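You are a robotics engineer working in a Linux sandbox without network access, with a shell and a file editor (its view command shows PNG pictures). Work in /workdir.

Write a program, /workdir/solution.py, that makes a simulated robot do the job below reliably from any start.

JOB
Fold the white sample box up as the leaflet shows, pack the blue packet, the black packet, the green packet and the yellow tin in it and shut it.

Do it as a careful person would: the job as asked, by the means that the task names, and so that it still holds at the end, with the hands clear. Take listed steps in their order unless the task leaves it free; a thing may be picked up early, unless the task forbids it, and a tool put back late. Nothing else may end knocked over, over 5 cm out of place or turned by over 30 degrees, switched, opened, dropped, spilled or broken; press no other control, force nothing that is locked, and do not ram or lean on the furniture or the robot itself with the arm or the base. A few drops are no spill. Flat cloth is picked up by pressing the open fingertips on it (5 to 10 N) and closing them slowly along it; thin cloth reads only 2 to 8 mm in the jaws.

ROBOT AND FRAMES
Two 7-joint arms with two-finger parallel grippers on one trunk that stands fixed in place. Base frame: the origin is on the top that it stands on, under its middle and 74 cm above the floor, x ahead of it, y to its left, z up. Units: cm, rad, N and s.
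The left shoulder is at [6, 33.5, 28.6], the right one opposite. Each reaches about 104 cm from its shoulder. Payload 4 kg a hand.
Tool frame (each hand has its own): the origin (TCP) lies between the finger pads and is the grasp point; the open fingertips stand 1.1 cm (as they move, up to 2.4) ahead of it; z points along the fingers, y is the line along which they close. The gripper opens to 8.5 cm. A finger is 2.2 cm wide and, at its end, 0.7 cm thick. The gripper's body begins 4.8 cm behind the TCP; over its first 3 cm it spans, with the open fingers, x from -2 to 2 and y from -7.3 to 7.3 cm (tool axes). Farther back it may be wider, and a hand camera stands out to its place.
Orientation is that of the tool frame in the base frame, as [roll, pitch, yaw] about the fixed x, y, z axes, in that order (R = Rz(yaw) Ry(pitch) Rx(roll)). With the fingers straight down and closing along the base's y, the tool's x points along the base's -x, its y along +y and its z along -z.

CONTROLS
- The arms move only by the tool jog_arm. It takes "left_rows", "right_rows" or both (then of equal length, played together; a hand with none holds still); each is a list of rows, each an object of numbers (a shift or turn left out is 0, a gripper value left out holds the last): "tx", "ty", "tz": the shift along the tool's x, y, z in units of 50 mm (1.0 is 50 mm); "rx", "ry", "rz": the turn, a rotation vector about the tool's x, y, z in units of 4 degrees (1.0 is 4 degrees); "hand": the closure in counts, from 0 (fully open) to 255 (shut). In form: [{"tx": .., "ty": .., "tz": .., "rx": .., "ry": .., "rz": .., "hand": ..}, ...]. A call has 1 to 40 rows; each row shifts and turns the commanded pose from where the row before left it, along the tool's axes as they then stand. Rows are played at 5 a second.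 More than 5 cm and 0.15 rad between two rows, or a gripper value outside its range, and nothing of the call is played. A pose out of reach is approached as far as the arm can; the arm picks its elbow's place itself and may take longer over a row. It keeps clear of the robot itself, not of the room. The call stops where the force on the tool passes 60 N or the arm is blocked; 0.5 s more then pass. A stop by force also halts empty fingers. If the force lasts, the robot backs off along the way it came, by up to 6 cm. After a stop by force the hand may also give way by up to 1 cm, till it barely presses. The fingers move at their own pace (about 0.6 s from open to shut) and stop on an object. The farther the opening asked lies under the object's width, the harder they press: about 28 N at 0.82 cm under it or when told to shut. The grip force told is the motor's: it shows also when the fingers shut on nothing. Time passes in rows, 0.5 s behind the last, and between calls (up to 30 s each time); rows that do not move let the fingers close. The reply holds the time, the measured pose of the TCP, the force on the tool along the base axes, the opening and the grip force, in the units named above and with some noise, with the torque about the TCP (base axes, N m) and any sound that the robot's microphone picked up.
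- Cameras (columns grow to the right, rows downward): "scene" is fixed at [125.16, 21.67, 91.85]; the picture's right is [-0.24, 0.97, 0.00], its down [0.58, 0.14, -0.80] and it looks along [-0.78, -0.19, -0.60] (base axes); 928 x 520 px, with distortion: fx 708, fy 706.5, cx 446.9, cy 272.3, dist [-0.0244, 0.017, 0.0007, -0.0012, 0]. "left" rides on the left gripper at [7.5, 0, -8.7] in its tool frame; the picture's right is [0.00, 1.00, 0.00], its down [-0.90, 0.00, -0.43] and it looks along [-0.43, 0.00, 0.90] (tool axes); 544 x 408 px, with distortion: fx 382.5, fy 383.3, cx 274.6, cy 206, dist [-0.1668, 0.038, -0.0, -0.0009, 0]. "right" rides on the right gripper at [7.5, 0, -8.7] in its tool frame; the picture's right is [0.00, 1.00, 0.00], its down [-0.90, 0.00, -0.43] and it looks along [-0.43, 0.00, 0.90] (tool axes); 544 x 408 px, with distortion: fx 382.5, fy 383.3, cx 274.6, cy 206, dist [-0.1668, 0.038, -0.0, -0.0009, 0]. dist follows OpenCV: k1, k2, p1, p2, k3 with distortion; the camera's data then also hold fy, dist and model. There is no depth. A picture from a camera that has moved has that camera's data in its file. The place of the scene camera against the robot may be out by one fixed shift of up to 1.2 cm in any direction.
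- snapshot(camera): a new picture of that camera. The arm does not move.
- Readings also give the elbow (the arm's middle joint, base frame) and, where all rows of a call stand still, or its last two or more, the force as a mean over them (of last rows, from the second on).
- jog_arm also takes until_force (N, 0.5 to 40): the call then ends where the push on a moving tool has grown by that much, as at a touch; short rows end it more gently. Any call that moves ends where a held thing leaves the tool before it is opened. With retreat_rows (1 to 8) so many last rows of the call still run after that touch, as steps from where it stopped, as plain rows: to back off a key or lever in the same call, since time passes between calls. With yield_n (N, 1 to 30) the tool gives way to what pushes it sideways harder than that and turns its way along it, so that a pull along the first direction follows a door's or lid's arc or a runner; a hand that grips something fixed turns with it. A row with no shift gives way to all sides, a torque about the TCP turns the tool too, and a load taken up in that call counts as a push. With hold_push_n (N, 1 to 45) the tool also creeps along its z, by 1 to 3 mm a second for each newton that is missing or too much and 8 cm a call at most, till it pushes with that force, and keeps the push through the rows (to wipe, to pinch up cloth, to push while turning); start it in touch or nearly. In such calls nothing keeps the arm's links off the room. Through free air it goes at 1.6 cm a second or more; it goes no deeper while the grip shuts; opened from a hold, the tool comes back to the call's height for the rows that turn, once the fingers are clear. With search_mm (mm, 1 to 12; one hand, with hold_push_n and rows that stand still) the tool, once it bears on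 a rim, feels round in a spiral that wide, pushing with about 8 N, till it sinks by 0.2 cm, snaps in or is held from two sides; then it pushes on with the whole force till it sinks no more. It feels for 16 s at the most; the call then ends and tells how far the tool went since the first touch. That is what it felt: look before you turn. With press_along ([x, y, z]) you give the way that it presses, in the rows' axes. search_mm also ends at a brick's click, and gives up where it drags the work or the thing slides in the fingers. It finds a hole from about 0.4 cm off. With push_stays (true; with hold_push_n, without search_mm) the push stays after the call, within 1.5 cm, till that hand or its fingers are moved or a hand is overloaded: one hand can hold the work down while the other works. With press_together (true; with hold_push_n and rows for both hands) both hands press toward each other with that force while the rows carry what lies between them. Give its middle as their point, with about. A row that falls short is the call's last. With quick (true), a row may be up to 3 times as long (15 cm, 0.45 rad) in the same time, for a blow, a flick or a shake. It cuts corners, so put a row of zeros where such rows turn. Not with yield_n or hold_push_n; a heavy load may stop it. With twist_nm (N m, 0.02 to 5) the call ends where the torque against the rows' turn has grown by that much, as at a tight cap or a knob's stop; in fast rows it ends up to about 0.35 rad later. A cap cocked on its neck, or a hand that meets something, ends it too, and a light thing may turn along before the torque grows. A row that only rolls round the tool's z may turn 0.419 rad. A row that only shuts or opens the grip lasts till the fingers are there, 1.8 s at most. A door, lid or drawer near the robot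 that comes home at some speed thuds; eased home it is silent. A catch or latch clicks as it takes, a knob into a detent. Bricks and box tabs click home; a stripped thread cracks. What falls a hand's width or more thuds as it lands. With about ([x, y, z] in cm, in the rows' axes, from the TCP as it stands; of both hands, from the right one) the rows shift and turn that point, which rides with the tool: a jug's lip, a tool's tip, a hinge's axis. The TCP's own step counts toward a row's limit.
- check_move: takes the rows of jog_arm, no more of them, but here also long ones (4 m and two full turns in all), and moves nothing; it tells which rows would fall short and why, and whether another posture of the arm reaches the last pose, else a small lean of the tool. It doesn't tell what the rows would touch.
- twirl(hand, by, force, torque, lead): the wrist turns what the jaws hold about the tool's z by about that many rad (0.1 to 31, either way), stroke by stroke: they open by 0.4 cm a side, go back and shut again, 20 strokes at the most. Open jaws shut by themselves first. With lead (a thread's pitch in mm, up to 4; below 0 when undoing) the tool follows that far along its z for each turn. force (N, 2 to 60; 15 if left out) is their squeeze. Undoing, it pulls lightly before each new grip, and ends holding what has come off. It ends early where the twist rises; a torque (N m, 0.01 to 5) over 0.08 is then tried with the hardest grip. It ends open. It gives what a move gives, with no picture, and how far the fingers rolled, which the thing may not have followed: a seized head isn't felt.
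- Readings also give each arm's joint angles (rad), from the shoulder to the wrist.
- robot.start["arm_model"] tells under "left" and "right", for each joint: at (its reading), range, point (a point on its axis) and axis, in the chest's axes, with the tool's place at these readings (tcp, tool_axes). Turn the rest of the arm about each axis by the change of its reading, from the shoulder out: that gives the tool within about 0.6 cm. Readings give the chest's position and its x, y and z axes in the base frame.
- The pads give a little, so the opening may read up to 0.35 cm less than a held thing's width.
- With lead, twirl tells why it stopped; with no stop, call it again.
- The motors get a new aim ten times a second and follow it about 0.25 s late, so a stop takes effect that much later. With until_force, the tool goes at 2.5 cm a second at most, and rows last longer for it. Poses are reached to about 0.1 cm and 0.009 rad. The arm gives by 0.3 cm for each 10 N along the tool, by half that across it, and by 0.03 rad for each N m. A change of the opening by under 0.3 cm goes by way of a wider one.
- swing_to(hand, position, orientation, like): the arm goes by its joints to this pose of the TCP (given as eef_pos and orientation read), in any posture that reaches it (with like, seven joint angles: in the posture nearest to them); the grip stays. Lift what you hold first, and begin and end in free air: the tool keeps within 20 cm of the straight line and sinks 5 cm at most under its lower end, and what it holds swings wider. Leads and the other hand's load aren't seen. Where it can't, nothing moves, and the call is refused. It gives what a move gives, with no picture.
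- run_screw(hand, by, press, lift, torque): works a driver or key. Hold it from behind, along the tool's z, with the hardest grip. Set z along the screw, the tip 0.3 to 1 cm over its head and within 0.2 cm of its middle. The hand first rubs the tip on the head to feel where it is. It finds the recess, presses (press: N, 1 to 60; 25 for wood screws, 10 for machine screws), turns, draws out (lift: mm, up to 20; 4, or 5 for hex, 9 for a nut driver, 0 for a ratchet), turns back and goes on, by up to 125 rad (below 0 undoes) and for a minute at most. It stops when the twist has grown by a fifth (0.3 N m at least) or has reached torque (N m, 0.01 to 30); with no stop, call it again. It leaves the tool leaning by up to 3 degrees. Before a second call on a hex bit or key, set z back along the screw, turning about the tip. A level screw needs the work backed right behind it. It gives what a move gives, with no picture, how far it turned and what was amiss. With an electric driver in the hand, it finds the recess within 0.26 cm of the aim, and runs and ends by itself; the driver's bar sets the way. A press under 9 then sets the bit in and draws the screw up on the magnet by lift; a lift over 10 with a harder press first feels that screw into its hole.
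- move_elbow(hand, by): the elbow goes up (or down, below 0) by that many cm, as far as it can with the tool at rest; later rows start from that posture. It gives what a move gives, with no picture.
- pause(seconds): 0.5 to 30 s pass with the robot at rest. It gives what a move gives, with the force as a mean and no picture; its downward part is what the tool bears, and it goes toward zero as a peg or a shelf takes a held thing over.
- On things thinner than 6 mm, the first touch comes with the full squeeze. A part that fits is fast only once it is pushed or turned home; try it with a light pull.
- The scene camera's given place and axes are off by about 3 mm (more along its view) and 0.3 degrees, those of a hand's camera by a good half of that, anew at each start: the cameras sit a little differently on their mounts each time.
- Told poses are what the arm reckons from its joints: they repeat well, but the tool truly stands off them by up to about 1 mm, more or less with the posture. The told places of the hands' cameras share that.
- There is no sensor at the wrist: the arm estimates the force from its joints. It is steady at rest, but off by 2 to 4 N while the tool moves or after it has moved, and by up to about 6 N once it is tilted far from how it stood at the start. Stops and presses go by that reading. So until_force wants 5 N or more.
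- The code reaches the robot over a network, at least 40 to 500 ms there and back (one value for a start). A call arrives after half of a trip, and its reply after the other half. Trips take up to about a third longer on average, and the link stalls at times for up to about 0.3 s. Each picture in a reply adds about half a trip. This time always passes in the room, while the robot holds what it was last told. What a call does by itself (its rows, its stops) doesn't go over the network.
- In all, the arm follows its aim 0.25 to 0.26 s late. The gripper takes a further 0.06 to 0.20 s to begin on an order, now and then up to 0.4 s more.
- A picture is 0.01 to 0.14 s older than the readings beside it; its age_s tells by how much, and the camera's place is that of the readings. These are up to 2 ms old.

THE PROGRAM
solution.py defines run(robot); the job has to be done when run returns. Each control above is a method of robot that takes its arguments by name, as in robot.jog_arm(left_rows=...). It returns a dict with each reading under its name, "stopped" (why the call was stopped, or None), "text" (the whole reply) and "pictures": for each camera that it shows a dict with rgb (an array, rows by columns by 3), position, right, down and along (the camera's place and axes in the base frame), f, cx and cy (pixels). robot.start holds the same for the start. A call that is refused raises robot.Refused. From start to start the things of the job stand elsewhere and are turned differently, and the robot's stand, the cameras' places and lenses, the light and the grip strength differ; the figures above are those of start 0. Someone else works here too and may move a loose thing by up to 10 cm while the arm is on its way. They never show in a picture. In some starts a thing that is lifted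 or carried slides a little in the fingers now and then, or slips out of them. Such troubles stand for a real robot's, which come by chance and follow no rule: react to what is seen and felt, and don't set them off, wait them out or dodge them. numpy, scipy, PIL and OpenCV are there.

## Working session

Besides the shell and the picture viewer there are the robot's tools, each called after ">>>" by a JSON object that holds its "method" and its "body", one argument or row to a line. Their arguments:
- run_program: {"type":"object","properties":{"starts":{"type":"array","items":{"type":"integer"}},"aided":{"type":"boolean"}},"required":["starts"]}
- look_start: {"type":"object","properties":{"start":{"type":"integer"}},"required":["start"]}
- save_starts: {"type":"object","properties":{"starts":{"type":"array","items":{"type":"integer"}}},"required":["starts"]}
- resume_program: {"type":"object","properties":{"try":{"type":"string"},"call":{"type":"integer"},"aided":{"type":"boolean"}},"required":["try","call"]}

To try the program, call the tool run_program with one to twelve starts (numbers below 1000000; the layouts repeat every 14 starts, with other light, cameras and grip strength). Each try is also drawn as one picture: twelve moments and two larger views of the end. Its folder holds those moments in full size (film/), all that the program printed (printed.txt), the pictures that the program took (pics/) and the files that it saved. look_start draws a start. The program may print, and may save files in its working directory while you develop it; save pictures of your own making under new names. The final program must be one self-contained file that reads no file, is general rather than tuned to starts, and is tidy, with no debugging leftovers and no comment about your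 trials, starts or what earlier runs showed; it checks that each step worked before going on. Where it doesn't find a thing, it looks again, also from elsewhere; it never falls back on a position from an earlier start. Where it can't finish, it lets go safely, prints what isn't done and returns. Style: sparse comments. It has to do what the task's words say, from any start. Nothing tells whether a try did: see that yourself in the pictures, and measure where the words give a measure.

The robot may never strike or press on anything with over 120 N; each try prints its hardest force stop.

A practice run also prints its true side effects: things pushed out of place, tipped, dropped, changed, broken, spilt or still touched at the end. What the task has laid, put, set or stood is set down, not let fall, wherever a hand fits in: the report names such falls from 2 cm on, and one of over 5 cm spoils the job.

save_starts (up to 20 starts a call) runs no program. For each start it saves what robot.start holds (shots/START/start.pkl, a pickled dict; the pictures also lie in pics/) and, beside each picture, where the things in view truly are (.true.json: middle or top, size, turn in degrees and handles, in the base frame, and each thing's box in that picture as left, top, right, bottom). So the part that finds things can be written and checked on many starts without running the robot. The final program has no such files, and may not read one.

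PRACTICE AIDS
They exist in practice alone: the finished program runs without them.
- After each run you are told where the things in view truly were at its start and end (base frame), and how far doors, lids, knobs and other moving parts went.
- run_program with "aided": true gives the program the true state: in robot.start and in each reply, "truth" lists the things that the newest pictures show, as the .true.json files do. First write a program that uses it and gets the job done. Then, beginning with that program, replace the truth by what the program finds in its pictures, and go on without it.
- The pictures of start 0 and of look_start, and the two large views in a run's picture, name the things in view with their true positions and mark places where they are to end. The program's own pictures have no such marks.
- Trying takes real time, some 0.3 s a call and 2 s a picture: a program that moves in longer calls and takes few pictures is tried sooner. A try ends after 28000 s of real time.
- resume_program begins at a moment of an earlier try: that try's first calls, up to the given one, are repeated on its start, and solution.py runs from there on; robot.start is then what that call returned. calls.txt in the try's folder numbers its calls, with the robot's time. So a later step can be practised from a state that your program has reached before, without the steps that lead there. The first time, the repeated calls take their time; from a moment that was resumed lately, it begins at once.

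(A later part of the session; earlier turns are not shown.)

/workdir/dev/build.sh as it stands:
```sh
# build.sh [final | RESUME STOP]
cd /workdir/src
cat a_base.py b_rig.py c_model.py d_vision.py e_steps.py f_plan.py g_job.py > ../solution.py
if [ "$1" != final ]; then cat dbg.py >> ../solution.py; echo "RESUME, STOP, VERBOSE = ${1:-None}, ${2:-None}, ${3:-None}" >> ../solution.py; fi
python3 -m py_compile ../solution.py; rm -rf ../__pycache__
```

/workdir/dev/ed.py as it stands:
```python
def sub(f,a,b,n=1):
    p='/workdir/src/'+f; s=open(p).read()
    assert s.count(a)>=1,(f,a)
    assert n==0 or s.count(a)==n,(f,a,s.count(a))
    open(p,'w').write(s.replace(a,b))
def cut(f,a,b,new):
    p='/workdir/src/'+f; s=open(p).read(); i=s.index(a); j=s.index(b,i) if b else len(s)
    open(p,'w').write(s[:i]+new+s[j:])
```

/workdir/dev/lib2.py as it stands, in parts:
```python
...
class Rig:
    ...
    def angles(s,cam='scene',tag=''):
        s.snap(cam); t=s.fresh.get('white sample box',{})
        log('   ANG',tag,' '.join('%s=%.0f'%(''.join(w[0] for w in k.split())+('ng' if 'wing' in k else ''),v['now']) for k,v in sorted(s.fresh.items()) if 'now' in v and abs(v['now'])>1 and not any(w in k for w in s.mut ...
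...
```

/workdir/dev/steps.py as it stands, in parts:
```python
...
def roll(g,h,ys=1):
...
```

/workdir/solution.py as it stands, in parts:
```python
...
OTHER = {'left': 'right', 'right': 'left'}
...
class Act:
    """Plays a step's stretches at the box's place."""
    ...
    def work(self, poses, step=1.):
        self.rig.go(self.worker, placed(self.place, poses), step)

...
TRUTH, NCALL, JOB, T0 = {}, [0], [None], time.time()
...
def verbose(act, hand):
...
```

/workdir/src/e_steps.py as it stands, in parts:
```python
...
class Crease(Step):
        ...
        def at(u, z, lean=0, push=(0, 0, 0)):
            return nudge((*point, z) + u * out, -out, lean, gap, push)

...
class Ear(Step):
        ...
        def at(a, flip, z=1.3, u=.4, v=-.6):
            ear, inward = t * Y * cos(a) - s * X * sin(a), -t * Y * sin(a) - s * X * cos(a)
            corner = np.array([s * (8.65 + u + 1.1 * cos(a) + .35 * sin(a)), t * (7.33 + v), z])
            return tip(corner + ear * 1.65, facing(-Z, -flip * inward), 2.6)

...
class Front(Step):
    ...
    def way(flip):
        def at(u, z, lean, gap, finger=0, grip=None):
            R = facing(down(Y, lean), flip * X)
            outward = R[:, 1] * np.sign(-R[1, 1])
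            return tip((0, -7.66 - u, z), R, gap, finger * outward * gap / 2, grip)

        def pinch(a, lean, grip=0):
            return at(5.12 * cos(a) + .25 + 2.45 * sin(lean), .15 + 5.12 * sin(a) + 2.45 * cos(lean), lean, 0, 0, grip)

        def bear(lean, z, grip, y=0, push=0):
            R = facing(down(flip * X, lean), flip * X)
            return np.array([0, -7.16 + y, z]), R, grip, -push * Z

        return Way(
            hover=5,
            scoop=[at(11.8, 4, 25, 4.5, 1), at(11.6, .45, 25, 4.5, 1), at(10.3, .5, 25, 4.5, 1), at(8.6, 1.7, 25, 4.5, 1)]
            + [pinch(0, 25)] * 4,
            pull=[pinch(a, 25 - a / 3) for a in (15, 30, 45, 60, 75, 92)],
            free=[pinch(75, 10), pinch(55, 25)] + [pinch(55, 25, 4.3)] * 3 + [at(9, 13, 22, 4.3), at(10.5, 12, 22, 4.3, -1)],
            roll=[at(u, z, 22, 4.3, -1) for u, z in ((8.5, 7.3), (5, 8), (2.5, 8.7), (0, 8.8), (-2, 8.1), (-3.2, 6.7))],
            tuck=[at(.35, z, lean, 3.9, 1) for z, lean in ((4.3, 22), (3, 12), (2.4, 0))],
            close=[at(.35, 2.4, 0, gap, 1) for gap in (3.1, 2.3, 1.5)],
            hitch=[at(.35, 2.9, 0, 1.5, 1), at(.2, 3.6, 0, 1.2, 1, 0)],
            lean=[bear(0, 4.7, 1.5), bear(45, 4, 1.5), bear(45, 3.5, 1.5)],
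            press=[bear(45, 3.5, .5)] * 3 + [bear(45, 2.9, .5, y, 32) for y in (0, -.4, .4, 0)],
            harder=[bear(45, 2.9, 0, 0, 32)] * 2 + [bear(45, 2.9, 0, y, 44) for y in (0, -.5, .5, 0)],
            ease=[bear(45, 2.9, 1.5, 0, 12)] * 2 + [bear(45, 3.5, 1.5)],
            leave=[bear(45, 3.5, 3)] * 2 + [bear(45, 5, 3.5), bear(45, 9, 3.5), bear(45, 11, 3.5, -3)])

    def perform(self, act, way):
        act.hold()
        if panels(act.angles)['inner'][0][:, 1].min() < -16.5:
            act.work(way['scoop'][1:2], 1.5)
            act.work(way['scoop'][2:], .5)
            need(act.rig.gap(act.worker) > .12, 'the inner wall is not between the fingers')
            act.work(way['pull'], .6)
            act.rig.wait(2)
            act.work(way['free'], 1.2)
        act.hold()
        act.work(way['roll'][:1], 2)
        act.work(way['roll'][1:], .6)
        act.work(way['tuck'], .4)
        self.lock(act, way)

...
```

```bash
cd /workdir; grep -n -A14 "^\[248" runs/069_start172/log.txt | cut -c1-200; sed -n 249,292p runs/069_start172/calls.txt | tr '\n' ';'; echo; grep -h "FOLD front" runs/06[19]*/log.txt runs/05*/log.txt | awk '{print $7,$8}' | sort | uniq -c; grep -A8 "FOLD lid\|FOLD back" runs/069_start169/log.txt | cut -c1-200; grep -B3 -A3 "only 45" runs/069_start169/log.txt | cut -c1-200
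```

```text
28:[248 786s 871r] FOLD front right 1 2
29-     >> 262 jog_arm stopped in row 7 (left hand): the force on the tool passed its limit at 60 N (the readings are from after the stop)
30-## Setback: the right hand stopped: stopped in row 7 (left hand): the force on the tool passed its limit at 60 N 
31-   look at [ 40.9 -31.   92.8] err [0.04 0.04] -0.2 m0.99 n2 front=46 | fw=47 iw=13 wt=2
32-[274 862s 944r] FOLD front right 1 2
33-     >> 290 jog_arm stopped in row 2 (left hand): the force on the tool passed its limit at 60 N (the readings are from after the stop)
34-## Setback: the right hand stopped: stopped in row 2 (left hand): the force on the tool passed its limit at 60 N 
35-   look at [ 41.7 -32.   90.6] err [0.06 0.26] -0.4 m0.98 n2 front=48 | fw=51 iw=49 wt=48
36-[302 941s 1035r] FOLD front right 1 2
37-## Setback: the inner wall does not fold down
38-   look at [ 41.5 -32.2  90.8] err [0.05 0.01] -0.2 m0.99 n2 front=48 | fw=42 iw=49 wt=48
39-[337 1054s 1165r] FOLD front right 1 2
40-## Setback: the inner wall does not fold down
41-   look at [ 41.2 -32.1  90.6] err [0.08 0.07] -0.4 m0.99 n2 front=48 | fw=44 iw=49 wt=48
42-[369 1169s 1302r] FOLD front right 1 2
249 796.2 s jog_arm;250 798.6 s jog_arm;251 802.2 s jog_arm;252 802.4 s snapshot;253 803.7 s jog_arm;254 807.4 s jog_arm;255 808.4 s jog_arm;256 811.3 s jog_arm;257 813.9 s jog_arm;258 815.3 s jog_arm;259 819.2 s jog_arm;260 823.7 s jog_arm;261 826.5 s pause;262 828.7 s jog_arm;263 830.0 s pause;264 831.5 s jog_arm;265 833.1 s jog_arm;266 835.0 s jog_arm;267 836.5 s jog_arm;268 840.1 s jog_arm;269 848.9 s jog_arm;270 850.5 s jog_arm;271 854.4 s jog_arm;272 854.6 s snapshot;273 861.6 s jog_arm;274 861.9 s snapshot;275 872.8 s jog_arm;276 874.7 s jog_arm;277 878.2 s jog_arm;278 878.5 s snapshot;279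 879.8 s jog_arm;280 883.4 s jog_arm;281 884.3 s jog_arm;282 887.3 s jog_arm;283 889.8 s jog_arm;284 890.8 s jog_arm;285 892.3 s jog_arm;286 897.9 s jog_arm;287 900.6 s jog_arm;288 903.2 s jog_arm;289 907.0 s jog_arm;290 908.1 s jog_arm;291 909.4 s pause;292 910.9 s jog_arm;
     17 0 0
      4 0 1
      1 0 3
      4 0 4
      1 1 0
     29 1 2
      3 1 4
[423 1194s 1322r] FOLD back right 0 1
   look at [ 20.5 -10.8 -78.2] err [ 0.33 -0.46] 0.8 m0.97 n1 back=17 | bw=23 fw=90 iw=99 llwng=96 lf=58 rlwng=96 wt=79
[440 1244s 1395r] SLIDE right [-9.  0.  5.] 0.0 to [  24.5  -28.8 -178.2] 11
[450 1276s 1425r] FOLD lid right 0 0
   look at [  24.4  -29.2 -179.5] err [0.19 0.05] -0.5 m0.90 n2 lid=45 | bw=89 fw=90 iw=102 llwng=96 l=91 lf=89 rlwng=96 wt=77
## Setback: the fold stands at only 45 degrees
   look at [  24.4  -29.1 -179.3] err [ 0.19 -0.01] -0.3 m0.97 n2 lid=89 | bw=89 fw=90 iw=102 llwng=96 l=91 lf=89 rlwng=96 wt=77
## The box is folded, packed and shut.
END 1555r bw=89 fw=90 iw=102 lbe=90 lfe=90 llwng=96 ls=89 l=91 lf=89 rbe=85 rfe=90 rlwng=96 rs=89 wt=77
[440 1244s 1395r] SLIDE right [-9.  0.  5.] 0.0 to [  24.5  -28.8 -178.2] 11
[450 1276s 1425r] FOLD lid right 0 0
   look at [  24.4  -29.2 -179.5] err [0.19 0.05] -0.5 m0.90 n2 lid=45 | bw=89 fw=90 iw=102 llwng=96 l=91 lf=89 rlwng=96 wt=77
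## Setback: the fold stands at only 45 degrees
   look at [  24.4  -29.1 -179.3] err [ 0.19 -0.01] -0.3 m0.97 n2 lid=89 | bw=89 fw=90 iw=102 llwng=96 l=91 lf=89 rlwng=96 wt=77
## The box is folded, packed and shut.
END 1555r bw=89 fw=90 iw=102 lbe=90 lfe=90 llwng=96 ls=89 l=91 lf=89 rbe=85 rfe=90 rlwng=96 rs=89 wt=77
```

```bash
cd /workdir; cat > dev/exp1.py <<'E'
_work = Act.work
def fine(self, poses, *a, **k):
    w = JOB[0].last.works[1]
    if any(poses is w[n] for n in ('free', 'pull')):
        for p in poses:
            try: _work(self, [p], *a, **k)
            finally: verbose(self, OTHER[self.worker])
    else: _work(self, poses, *a, **k)
Act.work = fine
E
sh dev/build.sh "'/workdir/runs/069_start172/state248.pkl'" None "(('front',),('side','ear','wing'),1,(0,0,0),('_work','roll','tuck','close','hitch'))"; cat dev/exp1.py >> solution.py
```

```text
(no output)
```

>>> {"method": "resume_program", "body": {
  "try": "069_start172",
  "call": 248,
  "aided": true
}}

```text
start 172: the program ran to its end; ended at 907 s after 49 calls; force stops 0; side effects: none; picture: runs/070_start172/film.png
truly, at the start (base frame, cm): white sample box middle [23.4, -28.4, 0.2], turned 43.0 degrees; blue packet middle [43.9, -49.1, 1.0], turned -65.0 degrees; white sample box inside top [23.3, -28.2, 0.3], turned 43.0 degrees; black packet middle [36.5, -51.3, 0.9], turned -43.0 degrees; green packet middle [45.0, -19.1, 1.0], turned 74.0 degrees; yellow tin middle [25.6, -57.4, 0.9], turned 0.0 degrees; white sample box right front ear middle [38.6, -28.1, 0.2], turned to -0.0 degrees (shut 90.0, open 0.0); white sample box inner wall middle [34.4, -40.0, 0.2], turned to -0.0 degrees (shut 90.0, open 0.0); white sample box wall top middle [32.4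, -37.9, 0.2], turned to -0.0 degrees (shut 90.0, open 0.0); white sample box front wall middle [30.4, -35.8, 0.2], turned to -0.0 degrees (shut 90.0, open 0.0); white sample box right side middle [31.6, -20.7, 0.2], turned to -0.0 degrees (shut 90.0, open 0.0); leaflet middle [27.0, 8.3, 13.3], turned -55.0 degrees; white sample box right back ear middle [24.5, -13.3, 0.2], turned to 0.0 degrees (shut 90.0, open 0.0); white sample box left side middle [15.3, -36.1, 0.2], turned to 0.0 degrees (shut 90.0, open 0.0); white sample box back wall middle [16.4, -20.9, 0.2], turned to -0.0 degrees (shut 90.0, open 0.0)
truly, at the end (base frame, cm): white sample box middle [40.7, -31.2, 0.2], turned 93.0 degrees; blue packet middle [14.0, 0.1, 1.0], turned 150.0 degrees; white sample box inside top [40.6, -31.2, 0.3], turned 93.0 degrees; black packet middle [11.8, -10.2, 0.9], turned 30.0 degrees; green packet middle [48.0, 10.0, 1.0], turned 0.0 degrees; yellow tin middle [25.1, -57.3, 0.9], turned 6.0 degrees; white sample box wall top middle [48.1, -30.8, 5.3], turned to 80.4 degrees (shut 90.0, open 0.0); white sample box left side middle [41.2, -39.9, 2.7], turned to 88.9 degrees (shut 90.0, open 0.0); white sample box left back ear middle [33.5, -37.4, 2.8], turned to 86.1 degrees (shut 90.0, open 0.0); white sample box inner wall middle [47.7, -30.8, 2.9], turned to 98.7 degrees (shut 90.0, open 0.0); white sample box front wall middle [48.4, -30.8, 2.7], turned to 89.5 degrees (shut 90.0, open 0.0); white sample box right back ear middle [32.9, -25.7, 2.8], turned to 86.5 degrees (shut 90.0, open 0.0); white sample box right side middle [40.3, -22.5, 2.7], turned to 88.9 degrees (shut 90.0, open 0.0); white sample box back wall middle [30.5, -31.7, 0.2], turned to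 0.1 degrees (shut 90.0, open 0.0); white sample box left lid wing middle [21.0, -42.3, 0.2], turned to 0.2 degrees (shut 90.0, open 0.0); white sample box lid middle [20.8, -32.2, 0.2], turned to -0.2 degrees (shut 90.0, open 0.0)
truly, parts that move: white sample box right front ear turns from 90 (shut) to 0 (open) degrees: -0 at the start, -27.9 to 158.7 on the way, 89.6 at the end; white sample box inner wall turns from 90 (shut) to 0 (open) degrees: -0 at the start, -0 to 119 on the way, 98.7 at the end; white sample box wall top turns from 90 (shut) to 0 (open) degrees: -0 at the start, -0.9 to 80.5 on the way, 80.4 at the end; white sample box front wall turns from 90 (shut) to 0 (open) degrees: -0 at the start, -0.4 to 90.6 on the way, 89.5 at the end; white sample box right side turns from 90 (shut) to 0 (open) degrees: -0 at the start, -0 to 146.8 on the way, 88.9 at the end; white sample box right back ear turns from 90 (shut) to 0 (open) degrees: 0 at the start, -27.9 to 155.6 on the way, 86.5 at the end; white sample box left side turns from 90 (shut) to 0 (open) degrees: 0 at the start, 0 to 147.5 on the way, 88.9 at the end; white sample box back wall turns from 90 (shut) to 0 (open) degrees: -0 at the start, -0.5 to 2.4 on the way, 0.1 at the end
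```

```bash
cd /workdir; cut -c1-200 runs/070_start172/log.txt
```

```text
[248 786s 697r] FOLD front right 1 2
      258 act.work(way['scoop'][1: r p [  0.02 -18.18   3.33] lag [-0.02  0.05  0.02] F [-2. -0. -0.] gap 4.51
      259 act.work(way['scoop'][2: r p [  0.04 -15.19   4.64] lag [-0.04  0.11 -0.11] F [-1. -3.  1.] gap 0.32
      260 act.work(way['pull'], .6 r p [  0.02 -14.52   5.97] lag [-0.02  0.02  0.05] F [-0. -2. -3.] gap 0.32
      260 act.work(way['pull'], .6 l p [1.17 3.45 2.78] lag [ 0.71  0.26 -2.44] F [ 7. -1. 28.] gap 0.00
      261 act.work(way['pull'], .6 r p [  0.03 -13.53   7.27] lag [-0.03 -0.06  0.11] F [-1. -1. -4.] gap 0.29
      261 act.work(way['pull'], .6 l p [1.17 3.45 2.78] lag [ 0.71  0.26 -2.44] F [ 7. -1. 28.] gap 0.00
      262 act.work(way['pull'], .6 r p [  0.02 -12.29   8.3 ] lag [-0.02 -0.08  0.23] F [-1.  1. -6.] gap 0.29
      262 act.work(way['pull'], .6 l p [1.17 3.45 2.78] lag [ 0.71  0.26 -2.44] F [ 7. -1. 28.] gap 0.00
      263 act.work(way['pull'], .6 r p [ -0.01 -10.79   9.14] lag [ 0.01 -0.1   0.26] F [-0.  1. -9.] gap 0.29
      263 act.work(way['pull'], .6 l p [1.16 3.44 2.79] lag [ 0.72  0.27 -2.45] F [ 7. -0. 28.] gap 0.00
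      264 act.work(way['pull'], .6 r p [-0.01 -9.17  9.86] lag [ 0.01 -0.07  0.07] F [-3. -2. -9.] gap 0.29
      264 act.work(way['pull'], .6 l p [1.15 3.47 2.87] lag [ 0.73  0.24 -2.53] F [ 5.  0. 27.] gap 0.00
      265 act.work(way['pull'], .6 r p [-0.01 -7.38 10.02] lag [0.01 0.13 0.06] F [-2. -2. -8.] gap 0.29
      265 act.work(way['pull'], .6 l p [1.15 3.47 2.88] lag [ 0.73  0.24 -2.54] F [ 5. -0. 28.] gap 0.00
      267 act.work(way['free'], 1. r p [-0.01 -9.98  9.77] lag [ 0.01 -0.1   0.09] F [ -3.   1. -10.] gap 0.29
      267 act.work(way['free'], 1. l p [1.14 3.48 2.86] lag [ 0.74  0.23 -2.52] F [ 4. -1. 28.] gap 0.00
      268 act.work(way['free'], 1. r p [  0.02 -12.64   8.63] lag [-0.02 -0.25  0.09] F [-2.  5. -9.] gap 0.29
      268 act.work(way['free'], 1. l p [1.14 3.47 2.83] lag [ 0.74  0.24 -2.49] F [ 3. -0. 27.] gap 0.00
      269 act.work(way['free'], 1. r p [  0.01 -12.87   8.75] lag [-0.01 -0.02 -0.03] F [-1. -1. -2.] gap 4.29
      269 act.work(way['free'], 1. l p [1.14 3.45 2.8 ] lag [ 0.74  0.26 -2.46] F [ 2. -1. 27.] gap 0.00
      270 act.work(way['free'], 1. r p [  0.   -12.85   8.73] lag [-0.   -0.04 -0.01] F [-1. -0. -1.] gap 4.29
      270 act.work(way['free'], 1. l p [1.14 3.45 2.8 ] lag [ 0.74  0.26 -2.46] F [ 2. -1. 27.] gap 0.00
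      271 act.work(way['free'], 1. r p [ -0.   -12.86   8.73] lag [ 0.   -0.03 -0.01] F [-1. -0. -1.] gap 4.29
      271 act.work(way['free'], 1. l p [1.14 3.45 2.8 ] lag [ 0.74  0.26 -2.46] F [ 2. -2. 27.] gap 0.00
      272 act.work(way['free'], 1. r p [  0.04 -17.41  15.02] lag [-0.04 -0.07  0.  ] F [-0.  1. -2.] gap 4.29
      272 act.work(way['free'], 1. l p [1.13 3.45 2.8 ] lag [ 0.75  0.26 -2.46] F [ 3. -2. 27.] gap 0.00
      273 act.work(way['free'], 1. r p [ -0.01 -20.93  13.17] lag [ 0.01 -0.04  0.05] F [ 1.  1. -2.] gap 4.29
      273 act.work(way['free'], 1. l p [1.13 3.45 2.8 ] lag [ 0.75  0.26 -2.46] F [ 3. -2. 27.] gap 0.00
      276 [roll][:1] r p [  0.01 -18.95   8.57] lag [-0.01 -0.02 -0.05] F [-1.  0. -1.] gap 4.29 | fw=48 iw=13 wt=2 | [-0.15 -0.34] 0 z0.3
      278 [roll][1:] r p [ 0.03 -7.27  8.02] lag [-0.03 -0.   -0.1 ] F [ 1. -3.  4.] gap 4.45 | fw=91 iw=41 wt=30 | [-0.15 -0.34] 0 z0.3
      280 [tuck] r p [ 0.04 -6.18  4.86] lag [-0.04  0.12 -0.22] F [-1. -3.  6.] gap 4.35 | fw=91 iw=75 wt=64 | [-0.15 -0.34] 0 z0.3
      282 [close] r p [ 0.03 -7.28  4.89] lag [-0.03  0.02 -0.08] F [-0. -1.  2.] gap 1.76 | fw=90 iw=102 wt=63 | [-0.15 -0.34] 0 z0.3
      284 [hitch] r p [-0.05 -7.43  5.54] lag [0.05 0.17 0.47] F [ -1.  -8. -10.] gap 0.96 | bw=2 fw=90 iw=119 wt=60 | [-0.24 -0.23] 0 z0.6
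      285 act.work(way['lean'], .6 r p [-0.03 -7.19  3.61] lag [ 0.03  0.03 -0.11] F [-3. -2.  4.] gap 1.63
      286 act.work(way['press'], . r p [-0.08 -7.47  2.79] lag [-0.02  0.57 -1.32] F [-2. -8. 32.] gap 0.93
     >> 287 jog_arm heard: click, click
      287 act.work(way['harder'],  r p [-0.09 -7.47  2.75] lag [-0.04  0.68 -1.81] F [-2. -4. 41.] gap 0.96
      288 act.work(way['ease'], .4 r p [-0.   -7.25  3.36] lag [0.   0.09 0.14] F [-2. -3. -3.] gap 1.54
      289 act.work(way['leave'], 1 r p [  0.06 -10.09  10.97] lag [-0.06 -0.07  0.03] F [-0.  1. -1.] gap 3.55
   look at [ 40.5 -31.3  92.4] err [-0.05  0.29] -0.6 m0.99 n1 front=89 | fw=90 iw=99 wt=80
## The box is folded, packed and shut.
END 835r fw=90 iw=99 lbe=86 lfe=90 ls=89 rbe=86 rfe=90 rs=89 wt=80
```

```bash
cd /workdir; cat > dev/exp1.py <<'E'
_work = Act.work
def fine(self, poses, *a, **k):
    w = JOB[0].last.works[1]
    if any(poses is w[n] for n in ('tuck',)) or len(poses) == 5 and poses[0] is w['roll'][1]:
        for p in poses: _work(self, [p], *a, **k)
    else: _work(self, poses, *a, **k)
Act.work = fine
E
sh dev/build.sh "'/workdir/runs/069_start172/state302.pkl'" None "(('front',),('side','wing'),1,(0,0,0),('_work','roll','tuck','close','hitch'))"; cat dev/exp1.py >> solution.py
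```

```text
(no output)
```

>>> {"method": "resume_program", "body": {
  "try": "069_start172",
  "call": 302,
  "aided": true
}}

```text
start 172: the program ran to its end; ended at 1080 s after 59 calls; force stops 2, the hardest at 60 N; side effects: none; picture: runs/071_start172/film.png
truly, at the start (base frame, cm): white sample box middle [23.4, -28.4, 0.2], turned 43.0 degrees; blue packet middle [43.9, -49.1, 1.0], turned -65.0 degrees; white sample box inside top [23.3, -28.2, 0.3], turned 43.0 degrees; black packet middle [36.5, -51.3, 0.9], turned -43.0 degrees; green packet middle [45.0, -19.1, 1.0], turned 74.0 degrees; yellow tin middle [25.6, -57.4, 0.9], turned 0.0 degrees; white sample box right front ear middle [38.6, -28.1, 0.2], turned to -0.0 degrees (shut 90.0, open 0.0); white sample box inner wall middle [34.4, -40.0, 0.2], turned to -0.0 degrees (shut 90.0, open 0.0); white sample box wall top middle [32.4, -37.9, 0.2], turned to -0.0 degrees (shut 90.0, open 0.0); white sample box front wall middle [30.4, -35.8, 0.2], turned to -0.0 degrees (shut 90.0, open 0.0); white sample box right side middle [31.6, -20.7, 0.2], turned to -0.0 degrees (shut 90.0, open 0.0); leaflet middle [27.0, 8.3, 13.3], turned -55.0 degrees; white sample box right back ear middle [24.5, -13.3, 0.2], turned to 0.0 degrees (shut 90.0, open 0.0); white sample box left side middle [15.3, -36.1, 0.2], turned to 0.0 degrees (shut 90.0, open 0.0); white sample box back wall middle [16.4, -20.9, 0.2], turned to -0.0 degrees (shut 90.0, open 0.0)
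truly, at the end (base frame, cm): white sample box middle [42.2, -32.2, 0.2], turned 91.0 degrees; blue packet middle [14.0, 0.1, 1.0], turned 150.0 degrees; white sample box inside top [42.0, -32.2, 0.3], turned 91.0 degrees; black packet middle [11.8, -10.2, 0.9], turned 30.0 degrees; yellow tin middle [25.1, -57.3, 0.9], turned 6.0 degrees; white sample box inner wall middle [51.4, -32.0, 6.0], turned to 49.4 degrees (shut 90.0, open 0.0); white sample box left side middle [42.3, -41.0, 2.7], turned to 86.4 degrees (shut 90.0, open 0.0); white sample box left back ear middle [34.8, -38.3, 2.9], turned to 85.6 degrees (shut 90.0, open 0.0); white sample box left front ear middle [49.8, -38.0, 2.9], turned to 86.0 degrees (shut 90.0, open 0.0); white sample box right back ear middle [34.6, -26.3, 2.9], turned to 86.1 degrees (shut 90.0, open 0.0); white sample box front wall middle [51.7, -32.0, 2.0], turned to 45.5 degrees (shut 90.0, open 0.0); white sample box right front ear middle [49.5, -26.2, 2.9], turned to 88.5 degrees (shut 90.0, open 0.0); white sample box right side middle [42.1, -23.3, 2.7], turned to 85.9 degrees (shut 90.0, open 0.0); white sample box back wall middle [32.0, -32.3, 0.2], turned to -0.0 degrees (shut 90.0, open 0.0); white sample box left lid wing middle [22.1, -42.6, 0.2], turned to 0.2 degrees (shut 90.0, open 0.0); white sample box lid middle [22.3, -32.5, 0.2], turned to 0.0 degrees (shut 90.0, open 0.0)
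truly, parts that move: white sample box right front ear turns from 90 (shut) to 0 (open) degrees: -0 at the start, -0 to 112.9 on the way, 88.5 at the end; white sample box inner wall turns from 90 (shut) to 0 (open) degrees: -0 at the start, -0 to 98.5 on the way, 49.4 at the end; white sample box wall top turns from 90 (shut) to 0 (open) degrees: -0 at the start, -0.4 to 89.6 on the way, 48.5 at the end; white sample box front wall turns from 90 (shut) to 0 (open) degrees: -0 at the start, -0 to 90.6 on the way, 45.5 at the end; white sample box right side turns from 90 (shut) to 0 (open) degrees: -0 at the start, -0 to 92 on the way, 85.9 at the end; white sample box right back ear turns from 90 (shut) to 0 (open) degrees: 0 at the start, 0 to 86.5 on the way, 86.1 at the end; white sample box left side turns from 90 (shut) to 0 (open) degrees: 0 at the start, 0 to 91.7 on the way, 86.4 at the end; white sample box back wall turns from 90 (shut) to 0 (open) degrees: -0 at the start, -0.1 to 3.6 on the way, -0 at the end
```

```bash
cd /workdir; cut -c1-200 runs/071_start172/log.txt
```

```text
[302 942s 162r] FOLD front right 1 2
      314 [roll][:1] r p [ -0.04 -19.02   8.5 ] lag [0.04 0.05 0.02] F [-1. -1. -0.] gap 4.29 | fw=51 iw=49 lbe=86 lfe=86 rbe=86 rfe=87 wt=48 | [-0.05 -0.26] 0 z0.3
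      316 [roll][1:] r p [ -0.09 -15.48   9.16] lag [0.09 0.01 0.06] F [-1. -1. -0.] gap 4.29 | fw=51 iw=49 lbe=86 lfe=86 rbe=86 rfe=87 wt=48 | [-0.05 -0.26] 0 z0.3
      318 [roll][1:] r p [ -0.04 -12.93   9.88] lag [ 0.04 -0.04  0.04] F [-0. -1. -2.] gap 4.29 | fw=51 iw=49 lbe=86 lfe=86 rbe=86 rfe=87 wt=48 | [-0.05 -0.26] 0 z0.3
      320 [roll][1:] r p [ -0.07 -10.45   9.95] lag [ 0.07 -0.02  0.07] F [-0. -0. -1.] gap 4.29 | fw=51 iw=49 lbe=86 lfe=86 rbe=86 rfe=87 wt=48 | [-0.05 -0.26] 0 z0.3
      322 [roll][1:] r p [-0.04 -8.43  9.23] lag [ 0.04 -0.04  0.09] F [-1. -2. -1.] gap 4.29 | fw=51 iw=49 lbe=86 lfe=86 rbe=86 rfe=87 wt=48 | [-0.05 -0.26] 0 z0.3
      324 [roll][1:] r p [-0.09 -7.47  8.21] lag [ 0.09  0.2  -0.29] F [-1. -3.  5.] gap 4.35 | fw=54 iw=56 lbe=86 lfe=90 rbe=86 rfe=91 wt=59 | [-0.05 -0.26] 0 z0.3
      326 [tuck] r p [-0.1  -7.27  7.39] lag [ 0.1   0.23 -0.29] F [-1. -2.  5.] gap 4.32 | fw=69 iw=54 lbe=86 lfe=107 rbe=86 rfe=108 wt=62 | [-0.05 -0.26] 0 z0.3
      328 [tuck] r p [-0.06 -6.75  6.64] lag [ 0.06  0.18 -1.05] F [-2.  0. 22.] gap 4.64 | fw=74 iw=61 lbe=86 lfe=110 rbe=86 rfe=113 wt=54 | [-0.05 -0.26] 0 z0.3
      331 [tuck] r p [-0.05 -6.    4.73] lag [ 0.05 -0.06 -0.09] F [ 0. -1.  8.] gap 4.93 | fw=72 iw=57 lbe=86 lfe=110 rbe=86 rfe=103 wt=61 | [-0.05 -0.26] 0 z0.3
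      333 [close] r p [-0.02 -6.78  4.7 ] lag [ 0.02 -0.48  0.11] F [-0.  3.  5.] gap 4.83 | fw=69 iw=59 lbe=86 lfe=88 rbe=86 rfe=91 wt=59 | [-0.05 -0.26] 0 z0.3
      335 [hitch] r p [-0.   -6.97  5.87] lag [ 0.   -0.29  0.14] F [0. 1. 2.] gap 3.78 | fw=62 iw=58 lbe=86 lfe=88 rbe=86 rfe=88 wt=60 | [-0.05 -0.26] 0 z0.3
      338 [close] r p [ 0.01 -7.3   5.  ] lag [-0.01  0.04 -0.19] F [1. 2. 7.] gap 3.65 | fw=61 iw=63 lbe=86 lfe=88 rbe=86 rfe=89 wt=56 | [-0.05 -0.26] 0 z0.3
      341 [hitch] r p [ 0.02 -7.3   5.98] lag [-0.02  0.04  0.03] F [-1. -1. -0.] gap 2.88 | fw=58 iw=62 lbe=86 lfe=88 rbe=86 rfe=88 wt=57 | [-0.05 -0.26] 0 z0.3
      343 [close] r p [-0.06 -7.2   4.86] lag [ 0.06 -0.06 -0.05] F [-0.  1.  5.] gap 4.00 | fw=62 iw=61 lbe=86 lfe=90 rbe=86 rfe=91 wt=58 | [-0.05 -0.26] 0 z0.3
      346 [hitch] r p [-0.04 -7.26  6.02] lag [ 0.04 -0.   -0.01] F [-0. -0.  1.] gap 2.91 | fw=56 iw=60 lbe=86 lfe=87 rbe=86 rfe=87 wt=58 | [-0.05 -0.26] 0 z0.3
      348 [roll] + w r p [  0.02 -18.96   8.48] lag [-0.02 -0.01  0.04] F [-0.  1. -1.] gap 4.29 | fw=46 iw=49 lbe=86 lfe=86 rbe=86 rfe=88 wt=48 | [-0.05 -0.26] 0 z0.3
## Setback: the inner wall does not fold down
   look at [ 42.1 -32.1  90.8] err [0.12 0.08] -0.2 m0.99 n2 front=48 | fw=46 iw=49 wt=48
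## The box is folded, packed and shut.
END 335r fw=46 iw=49 lbe=86 lfe=86 ls=86 rbe=86 rfe=88 rs=86 wt=48
```

View /workdir/runs/071_start172/shots0.png

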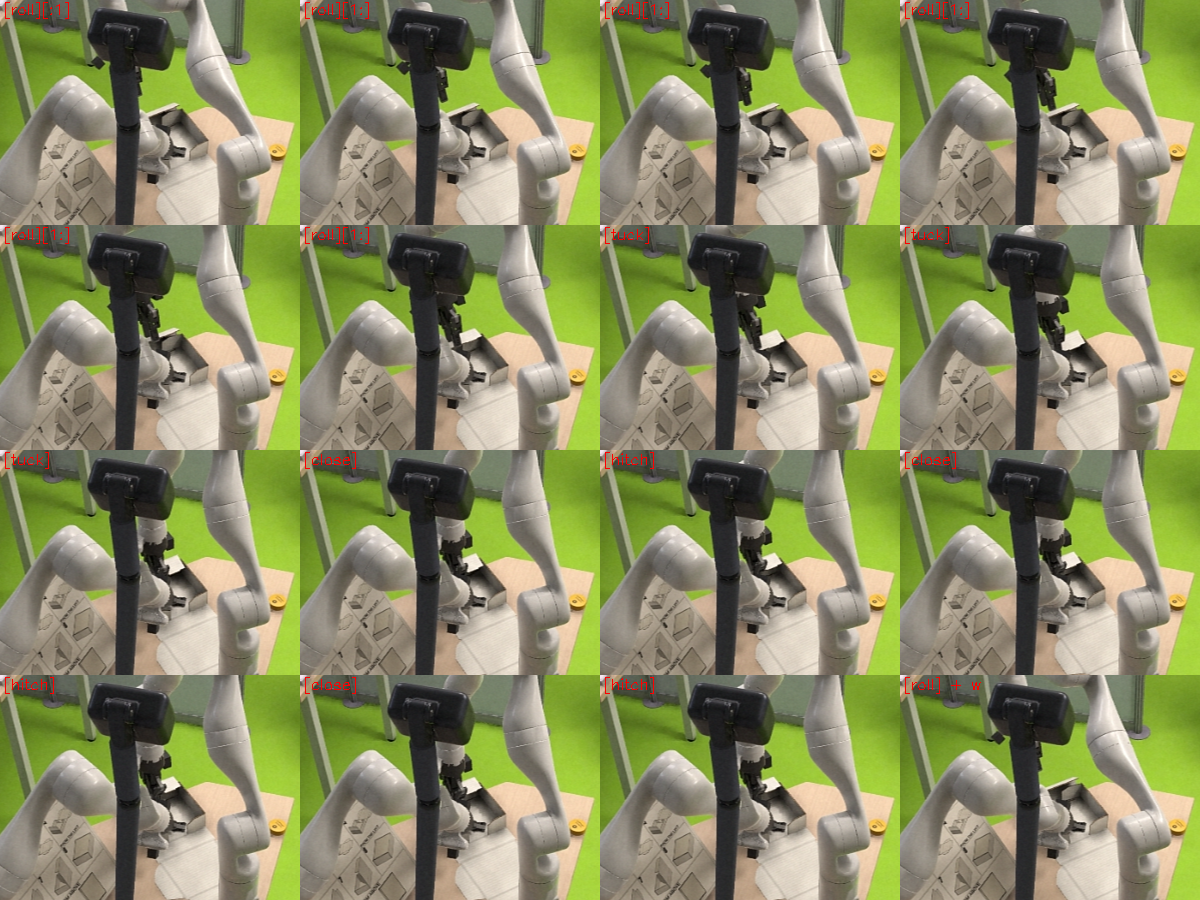

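```bash
cd /workdir/src; grep -c "right=\[" e_steps.py; python3 - <<'E'
exec(open('../dev/ed.py').read())
sub('e_steps.py', """            tuck=[at(.35, z, lean, 3.9, 1)""", """            right=[at(u, z, 22, 4.3, -1) for u, z in ((8.5, 4), (5, 3.6), (2.8, 4.4), (.9, 5), (-.4, 5.4), (-3.2, 5.6))],
            tuck=[at(.35, z, lean, 3.9, 1)""")
sub('e_steps.py', """        act.work(way['roll'][:1], 2)
        act.work(way['roll'][1:], .6)
""", """        roll = way['right' if act.angles.get('top', 0) > 20 else 'roll']  # once creased, it is pushed by its top
        act.work(roll[:1], 2)
        act.work(roll[1:], .6)
""")
E
cd ..; cat > dev/exp1.py <<'E'
_work = Act.work
def fine(self, poses, *a, **k):
    w = JOB[0].last.works[1]
    if any(poses is w[n] for n in ('tuck',)) or len(poses) == 5 and poses[0] is w['right'][1]:
        for p in poses: _work(self, [p], *a, **k)
    else: _work(self, poses, *a, **k)
Act.work = fine
E
sh dev/build.sh "'/workdir/runs/069_start172/state302.pkl'" None "(('front',),('side','wing','back'),1,(0,0,0),('_work','roll','tuck','close','hitch'))"; cat dev/exp1.py >> solution.py
```

```text
0
```

>>> {"method": "resume_program", "body": {
  "try": "069_start172",
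  "call": 302,
  "aided": true
}}

```text
start 172: the program ran to its end; ended at 1040 s after 45 calls; force stops 0; side effects: none; picture: runs/072_start172/film.png
truly, at the start (base frame, cm): white sample box middle [23.4, -28.4, 0.2], turned 43.0 degrees; blue packet middle [43.9, -49.1, 1.0], turned -65.0 degrees; white sample box inside top [23.3, -28.2, 0.3], turned 43.0 degrees; black packet middle [36.5, -51.3, 0.9], turned -43.0 degrees; green packet middle [45.0, -19.1, 1.0], turned 74.0 degrees; yellow tin middle [25.6, -57.4, 0.9], turned 0.0 degrees; white sample box right front ear middle [38.6, -28.1, 0.2], turned to -0.0 degrees (shut 90.0, open 0.0); white sample box inner wall middle [34.4, -40.0, 0.2], turned to -0.0 degrees (shut 90.0, open 0.0); white sample box wall top middle [32.4, -37.9, 0.2], turned to -0.0 degrees (shut 90.0, open 0.0); white sample box front wall middle [30.4, -35.8, 0.2], turned to -0.0 degrees (shut 90.0, open 0.0); white sample box right side middle [31.6, -20.7, 0.2], turned to -0.0 degrees (shut 90.0, open 0.0); leaflet middle [27.0, 8.3, 13.3], turned -55.0 degrees; white sample box right back ear middle [24.5, -13.3, 0.2], turned to 0.0 degrees (shut 90.0, open 0.0); white sample box left side middle [15.3, -36.1, 0.2], turned to 0.0 degrees (shut 90.0, open 0.0); white sample box back wall middle [16.4, -20.9, 0.2], turned to -0.0 degrees (shut 90.0, open 0.0)
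truly, at the end (base frame, cm): white sample box middle [41.8, -32.1, 0.2], turned 91.0 degrees; blue packet middle [14.0, 0.1, 1.0], turned 150.0 degrees; white sample box inside top [41.6, -32.1, 0.3], turned 91.0 degrees; black packet middle [11.8, -10.2, 0.9], turned 30.0 degrees; green packet middle [48.0, 10.0, 1.0], turned 0.0 degrees; yellow tin middle [25.1, -57.3, 0.9], turned 6.0 degrees; white sample box wall top middle [49.2, -32.0, 5.3], turned to 83.7 degrees (shut 90.0, open 0.0); white sample box left side middle [41.9, -40.8, 2.7], turned to 89.0 degrees (shut 90.0, open 0.0); white sample box left back ear middle [34.4, -38.1, 2.8], turned to 85.6 degrees (shut 90.0, open 0.0); white sample box inner wall middle [48.8, -32.0, 2.8], turned to 95.5 degrees (shut 90.0, open 0.0); white sample box front wall middle [49.5, -32.0, 2.7], turned to 89.5 degrees (shut 90.0, open 0.0); white sample box right back ear middle [34.2, -26.4, 2.8], turned to 86.1 degrees (shut 90.0, open 0.0); white sample box right side middle [41.7, -23.4, 2.7], turned to 89.0 degrees (shut 90.0, open 0.0); white sample box back wall middle [31.6, -32.3, 0.2], turned to 0.1 degrees (shut 90.0, open 0.0); white sample box left lid wing middle [21.7, -42.6, 0.2], turned to 0.2 degrees (shut 90.0, open 0.0); white sample box lid middle [21.9, -32.4, 0.2], turned to -0.1 degrees (shut 90.0, open 0.0)
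truly, parts that move: white sample box right front ear turns from 90 (shut) to 0 (open) degrees: -0 at the start, -0 to 92.6 on the way, 89.6 at the end; white sample box inner wall turns from 90 (shut) to 0 (open) degrees: -0 at the start, -0 to 109.2 on the way, 95.5 at the end; white sample box wall top turns from 90 (shut) to 0 (open) degrees: -0 at the start, -0 to 83.7 on the way, 83.7 at the end; white sample box front wall turns from 90 (shut) to 0 (open) degrees: -0 at the start, -0 to 90.6 on the way, 89.5 at the end; white sample box right side turns from 90 (shut) to 0 (open) degrees: -0 at the start, -0 to 89 on the way, 89 at the end; white sample box right back ear turns from 90 (shut) to 0 (open) degrees: 0 at the start, 0 to 86.2 on the way, 86.1 at the end; white sample box left side turns from 90 (shut) to 0 (open) degrees: 0 at the start, 0 to 89 on the way, 89 at the end; white sample box back wall turns from 90 (shut) to 0 (open) degrees: -0 at the start, -0.1 to 2.6 on the way, 0.1 at the end
```

```bash
cd /workdir; cut -c1-170 $(ls -d runs/*/ | tail -1)log.txt
```

```text
[302 942s 1r] FOLD front right 1 2
      314 [:1] r p [ -0.08 -18.93   5.26] lag [ 0.08 -0.04 -0.04] F [-1. -1.  0.] gap 4.29 | fw=51 iw=49 lfe=86 rfe=87 wt=48 | [-0.05 -0.26] 0 z0.3
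      316 [1:] r p [ -0.06 -15.32   4.89] lag [ 0.06 -0.15 -0.07] F [-1. -2.  0.] gap 4.29 | fw=51 iw=49 lfe=86 rfe=87 wt=48 | [-0.05 -0.26] 0 z0.3
      318 [1:] r p [ -0.03 -13.25   5.77] lag [ 0.03 -0.02 -0.15] F [-1. -3.  0.] gap 4.29 | fw=68 iw=49 lfe=87 rfe=87 wt=48 | [-0.05 -0.26] 0 z0.3
      320 [1:] r p [ -0.05 -11.35   6.31] lag [ 0.05 -0.02 -0.09] F [ 0. -1. -1.] gap 4.29 | fw=88 iw=49 lfe=87 rfe=90 wt=48 | [-0.05 -0.26] 0 z0.3
      322 [1:] r p [-0.04 -9.97  6.76] lag [ 0.04 -0.1  -0.14] F [ 0. -3.  0.] gap 4.45 | fw=91 iw=49 lfe=87 rfe=93 wt=47 | [-0.05 -0.26] 0 z0.3
      324 [1:] r p [-0.06 -7.37  6.89] lag [ 0.06  0.1  -0.07] F [-1. -4. -1.] gap 5.44 | fw=83 iw=56 lfe=87 rfe=89 wt=42 | [-0.05 -0.26] 0 z0.3
      326 [tuck] r p [ 0.02 -7.05  7.15] lag [-0.02  0.01 -0.05] F [-0. -0. -3.] gap 3.97 | fw=89 iw=50 lfe=87 rfe=90 wt=44 | [-0.05 -0.26] 0 z0.3
      328 [tuck] r p [-0.02 -6.58  5.84] lag [ 0.02  0.01 -0.25] F [ 1. -2.  2.] gap 4.00 | fw=89 iw=59 lfe=87 rfe=92 wt=58 | [-0.05 -0.26] 0 z0.3
      330 [tuck] r p [-0.09 -6.05  4.79] lag [ 0.09 -0.01 -0.15] F [-0. -3. -0.] gap 4.03 | fw=90 iw=71 lfe=87 rfe=92 wt=63 | [-0.05 -0.26] 0 z0.3
      332 [close] r p [-0.09 -7.17  4.95] lag [ 0.09 -0.09 -0.14] F [ 1. -1.  1.] gap 1.76 | fw=89 iw=91 lfe=87 rfe=90 wt=73 | [-0.05 -0.26] 0 z0.3
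      334 [hitch] r p [-0.11 -7.36  5.73] lag [0.11 0.1  0.28] F [ -2.  -7. -10.] gap 0.99 | fw=90 iw=109 lfe=87 rfe=90 wt=69 | [-0.05 -0.26] 0 z0.3
      335 act.work(way['lean'], .6 r p [-0.13 -7.13  3.82] lag [ 0.13 -0.03 -0.32] F [-5. -1.  4.] gap 1.66
     >> 336 jog_arm heard: click, click
      336 act.work(way['press'], . r p [-0.18 -7.45  2.78] lag [ 0.09  0.59 -1.34] F [ -3. -10.  24.] gap 0.96
      337 act.work(way['harder'],  r p [-0.18 -7.44  2.76] lag [ 0.07  0.7  -1.87] F [-1. -9. 38.] gap 0.96
      338 act.work(way['ease'], .4 r p [-0.01 -7.16  3.44] lag [ 0.01 -0.    0.06] F [-1. -4. -5.] gap 1.57
      339 act.work(way['leave'], 1 r p [  0.07 -10.15  11.12] lag [-0.07 -0.01 -0.12] F [-3.  1. -1.] gap 3.52
   look at [ 41.7 -32.   90.8] err [0.08 0.06] -0.2 m0.99 n1 front=90 | fw=90 iw=96 wt=84
## The box is folded, packed and shut.
END 98r fw=90 iw=96 lbe=86 lfe=87 ls=89 rbe=86 rfe=90 rs=89 wt=84
```

```bash
cd /workdir; grep -v "^   settle\|^   look" runs/069_start171/log.txt | cut -c1-120; grep "look" runs/069_start171/log.txt | cut -c1-60 | sed -n '7,20p'; sed -i 's/((8.5, 4), (5, 3.6), (2.8, 4.4), (.9, 5), (-.4, 5.4), (-3.2, 5.6))/((8.5, 4), (5, 3.6), (2.8, 4.4), (.9, 5), (-.4, 5.6), (-3.2, 5.8))/' src/e_steps.py; sh dev/build.sh "'/workdir/runs/069_start172/state302.pkl'" None "(('front',),('side','wing','back'),1,(0,0.5,0),('roll','tuck','close','hitch'))"
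```

```text
[33 95s 167r] survey at [ 52.4  17.1 175.9] err [ 0.1  -0.01] -0.1 blu [46 55 81] bla [49 46 76] gre [37 42 98] yel [57 
[33 95s 167r] FOLD s+ right 0 7
[53 163s 224r] FOLD s- left 0 8
[73 217s 278r] FOLD e-- left 1 0
[89 262s 321r] FOLD e+- left 0 0
[104 303s 364r] FOLD e++ right 0 0
[120 343s 446r] SLIDE left [-9.  0.  5.] 0.0 to [ 52.6  -5.  176.4] 12
[129 390s 482r] FOLD e-+ right 0 0
[145 432s 531r] FOLD inner left 0 0
[161 475s 593r] SLIDE left [-9.  0.  5.] 0.0 to [ 54.5  -5.  175.9] 2
[170 507s 615r] FOLD front left 0 0
     >> 192 jog_arm heard: click, click
[197 594s 710r] FOLD w- right 0 9
[217 650s 765r] FOLD flap right 0 5
[237 702s 834r] SLIDE left [-9.  0.  5.] 0.0 to [ 54.1   3.2 175.7] 5
[247 743s 871r] FOLD w+ left 0 2
[268 800s 925r] PACK blue packet left db0.0 [46. 55. 81.] -> [ 58.   5. 266.] err [-0.2  0.2]
[281 836s 958r] PACK black packet left db0.0 [49. 46. 76.] -> [ 51.  -0. 267.] err [-0.25  0.  ]
[294 874s 998r] PACK green packet left db0.0 [37. 42. 98.] -> [ 52.   6. 266.] err [-0.1  0. ]
[308 915s 1033r] PACK yellow tin left db0.0 [57. 53.  0.] -> [ 57.  -2. 267.] err [-0.05  0.05]
[319 942s 1058r] FOLD back right 0 0
[335 984s 1113r] FOLD lid right 0 0
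## The box is folded, packed and shut.
END 1235r bw=89 fw=90 iw=94 lbe=90 lfe=90 llwng=97 ls=89 l=91 lf=89 rbe=90 rfe=90 rlwng=96 rs=89 wt=85
   look at [ 52.5  -5.  175.9] err [-0.03 -0.11] -0.1 m0.99 
   look at [ 54.2  -5.  176. ] err [ 0.24 -0.03] 1.1 m0.99 n
   look at [ 54.1  -4.9 175.9] err [ 0.25 -0.1 ] 0.9 m0.98 n
   look at [ 54.1  -4.8 175.7] err [ 0.24 -0.16] 0.7 m0.97 n
   look at [ 54.4   3.  175.9] err [ 0.26 -0.06] 0.9 m0.97 n
   look at [ 54.5   3.  176.5] err [ 0.27 -0.16] 0.5 m0.97 n
   look at [ 54.8   3.  176.3] err [-0.04  0.  ] 0.3 m0.99 n
```

>>> {"method": "resume_program", "body": {
  "try": "069_start172",
  "call": 302,
  "aided": true
}}

```text
start 172: the program ran to its end; ended at 1033 s after 33 calls; force stops 0; side effects: none; picture: runs/073_start172/film.png
truly, at the start (base frame, cm): white sample box middle [23.4, -28.4, 0.2], turned 43.0 degrees; blue packet middle [43.9, -49.1, 1.0], turned -65.0 degrees; white sample box inside top [23.3, -28.2, 0.3], turned 43.0 degrees; black packet middle [36.5, -51.3, 0.9], turned -43.0 degrees; green packet middle [45.0, -19.1, 1.0], turned 74.0 degrees; yellow tin middle [25.6, -57.4, 0.9], turned 0.0 degrees; white sample box right front ear middle [38.6, -28.1, 0.2], turned to -0.0 degrees (shut 90.0, open 0.0); white sample box inner wall middle [34.4, -40.0, 0.2], turned to -0.0 degrees (shut 90.0, open 0.0); white sample box wall top middle [32.4, -37.9, 0.2], turned to -0.0 degrees (shut 90.0, open 0.0); white sample box front wall middle [30.4, -35.8, 0.2], turned to -0.0 degrees (shut 90.0, open 0.0); white sample box right side middle [31.6, -20.7, 0.2], turned to -0.0 degrees (shut 90.0, open 0.0); leaflet middle [27.0, 8.3, 13.3], turned -55.0 degrees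; white sample box right back ear middle [24.5, -13.3, 0.2], turned to 0.0 degrees (shut 90.0, open 0.0); white sample box left side middle [15.3, -36.1, 0.2], turned to 0.0 degrees (shut 90.0, open 0.0); white sample box back wall middle [16.4, -20.9, 0.2], turned to -0.0 degrees (shut 90.0, open 0.0)
truly, at the end (base frame, cm): white sample box middle [41.7, -32.2, 0.2], turned 91.0 degrees; blue packet middle [14.0, 0.1, 1.0], turned 150.0 degrees; white sample box inside top [41.5, -32.2, 0.3], turned 91.0 degrees; black packet middle [11.8, -10.2, 0.9], turned 30.0 degrees; green packet middle [48.0, 10.0, 1.0], turned 0.0 degrees; yellow tin middle [25.1, -57.3, 0.9], turned 6.0 degrees; white sample box wall top middle [49.0, -32.2, 5.3], turned to 83.1 degrees (shut 90.0, open 0.0); white sample box left side middle [41.8, -40.9, 2.7], turned to 89.0 degrees (shut 90.0, open 0.0); white sample box left back ear middle [34.2, -38.2, 2.8], turned to 85.6 degrees (shut 90.0, open 0.0); white sample box inner wall middle [48.7, -32.2, 2.8], turned to 96.1 degrees (shut 90.0, open 0.0); white sample box front wall middle [49.4, -32.1, 2.7], turned to 89.5 degrees (shut 90.0, open 0.0); white sample box right back ear middle [34.1, -26.5, 2.8], turned to 86.1 degrees (shut 90.0, open 0.0); white sample box right side middle [41.6, -23.5, 2.7], turned to 89.0 degrees (shut 90.0, open 0.0); white sample box back wall middle [31.5, -32.3, 0.2], turned to 0.2 degrees (shut 90.0, open 0.0); white sample box left lid wing middle [21.5, -42.6, 0.2], turned to 0.2 degrees (shut 90.0, open 0.0); white sample box lid middle [21.8, -32.4, 0.2], turned to -0.2 degrees (shut 90.0, open 0.0)
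truly, parts that move: white sample box right front ear turns from 90 (shut) to 0 (open) degrees: -0 at the start, -0 to 93.6 on the way, 89.6 at the end; white sample box inner wall turns from 90 (shut) to 0 (open) degrees: -0 at the start, -0 to 112.4 on the way, 96.1 at the end; white sample box wall top turns from 90 (shut) to 0 (open) degrees: -0 at the start, -0 to 83.1 on the way, 83.1 at the end; white sample box front wall turns from 90 (shut) to 0 (open) degrees: -0 at the start, -0 to 90.6 on the way, 89.5 at the end; white sample box right side turns from 90 (shut) to 0 (open) degrees: -0 at the start, -0 to 89 on the way, 89 at the end; white sample box right back ear turns from 90 (shut) to 0 (open) degrees: 0 at the start, 0 to 86.2 on the way, 86.1 at the end; white sample box left side turns from 90 (shut) to 0 (open) degrees: 0 at the start, 0 to 89 on the way, 89 at the end; white sample box back wall turns from 90 (shut) to 0 (open) degrees: -0 at the start, -0.1 to 2.7 on the way, 0.2 at the end
```

```bash
cd /workdir; cut -c1-170 $(ls -d runs/*/ | tail -1)log.txt | grep "|\|>>\|##"
```

```text
      314 [:1] r p [ -0.09 -18.97   5.23] lag [ 0.09 -0.   -0.01] F [-0. -2. -1.] gap 4.29 | fw=51 iw=49 lfe=86 rfe=87 wt=48 | [-0.05 -0.76] 0 z0.3
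      316 [1:] r p [-0.13 -7.36  7.05] lag [ 0.13  0.09 -0.03] F [ 1. -3. -2.] gap 4.35 | fw=88 iw=50 lfe=86 rfe=90 wt=48 | [-0.05 -0.76] 0 z0.3
      318 [tuck] r p [-0.1  -6.43  4.94] lag [ 0.1   0.37 -0.3 ] F [-0. -6.  6.] gap 4.06 | fw=91 iw=73 lfe=86 rfe=94 wt=58 | [-0.05 -0.76] 0 z0.3
      320 [close] r p [-0.1  -7.51  5.11] lag [ 0.1   0.25 -0.3 ] F [ 1. -3.  3.] gap 1.89 | fw=90 iw=101 lfe=86 rfe=92 wt=61 | [-0.05 -0.76] 0 z0.3
      322 [hitch] r p [-0.23 -7.74  5.79] lag [0.23 0.48 0.22] F [ -1. -11.  -8.] gap 0.96 | fw=90 iw=112 lfe=86 rfe=90 wt=68 | [-0.05 -0.76] 0 z0.3
     >> 324 jog_arm heard: click, click
   look at [ 41.6 -32.2  90.4] err [0.  0.1] -0.6 m0.99 n1 front=90 | fw=90 iw=96 wt=83
## The box is folded, packed and shut.
```

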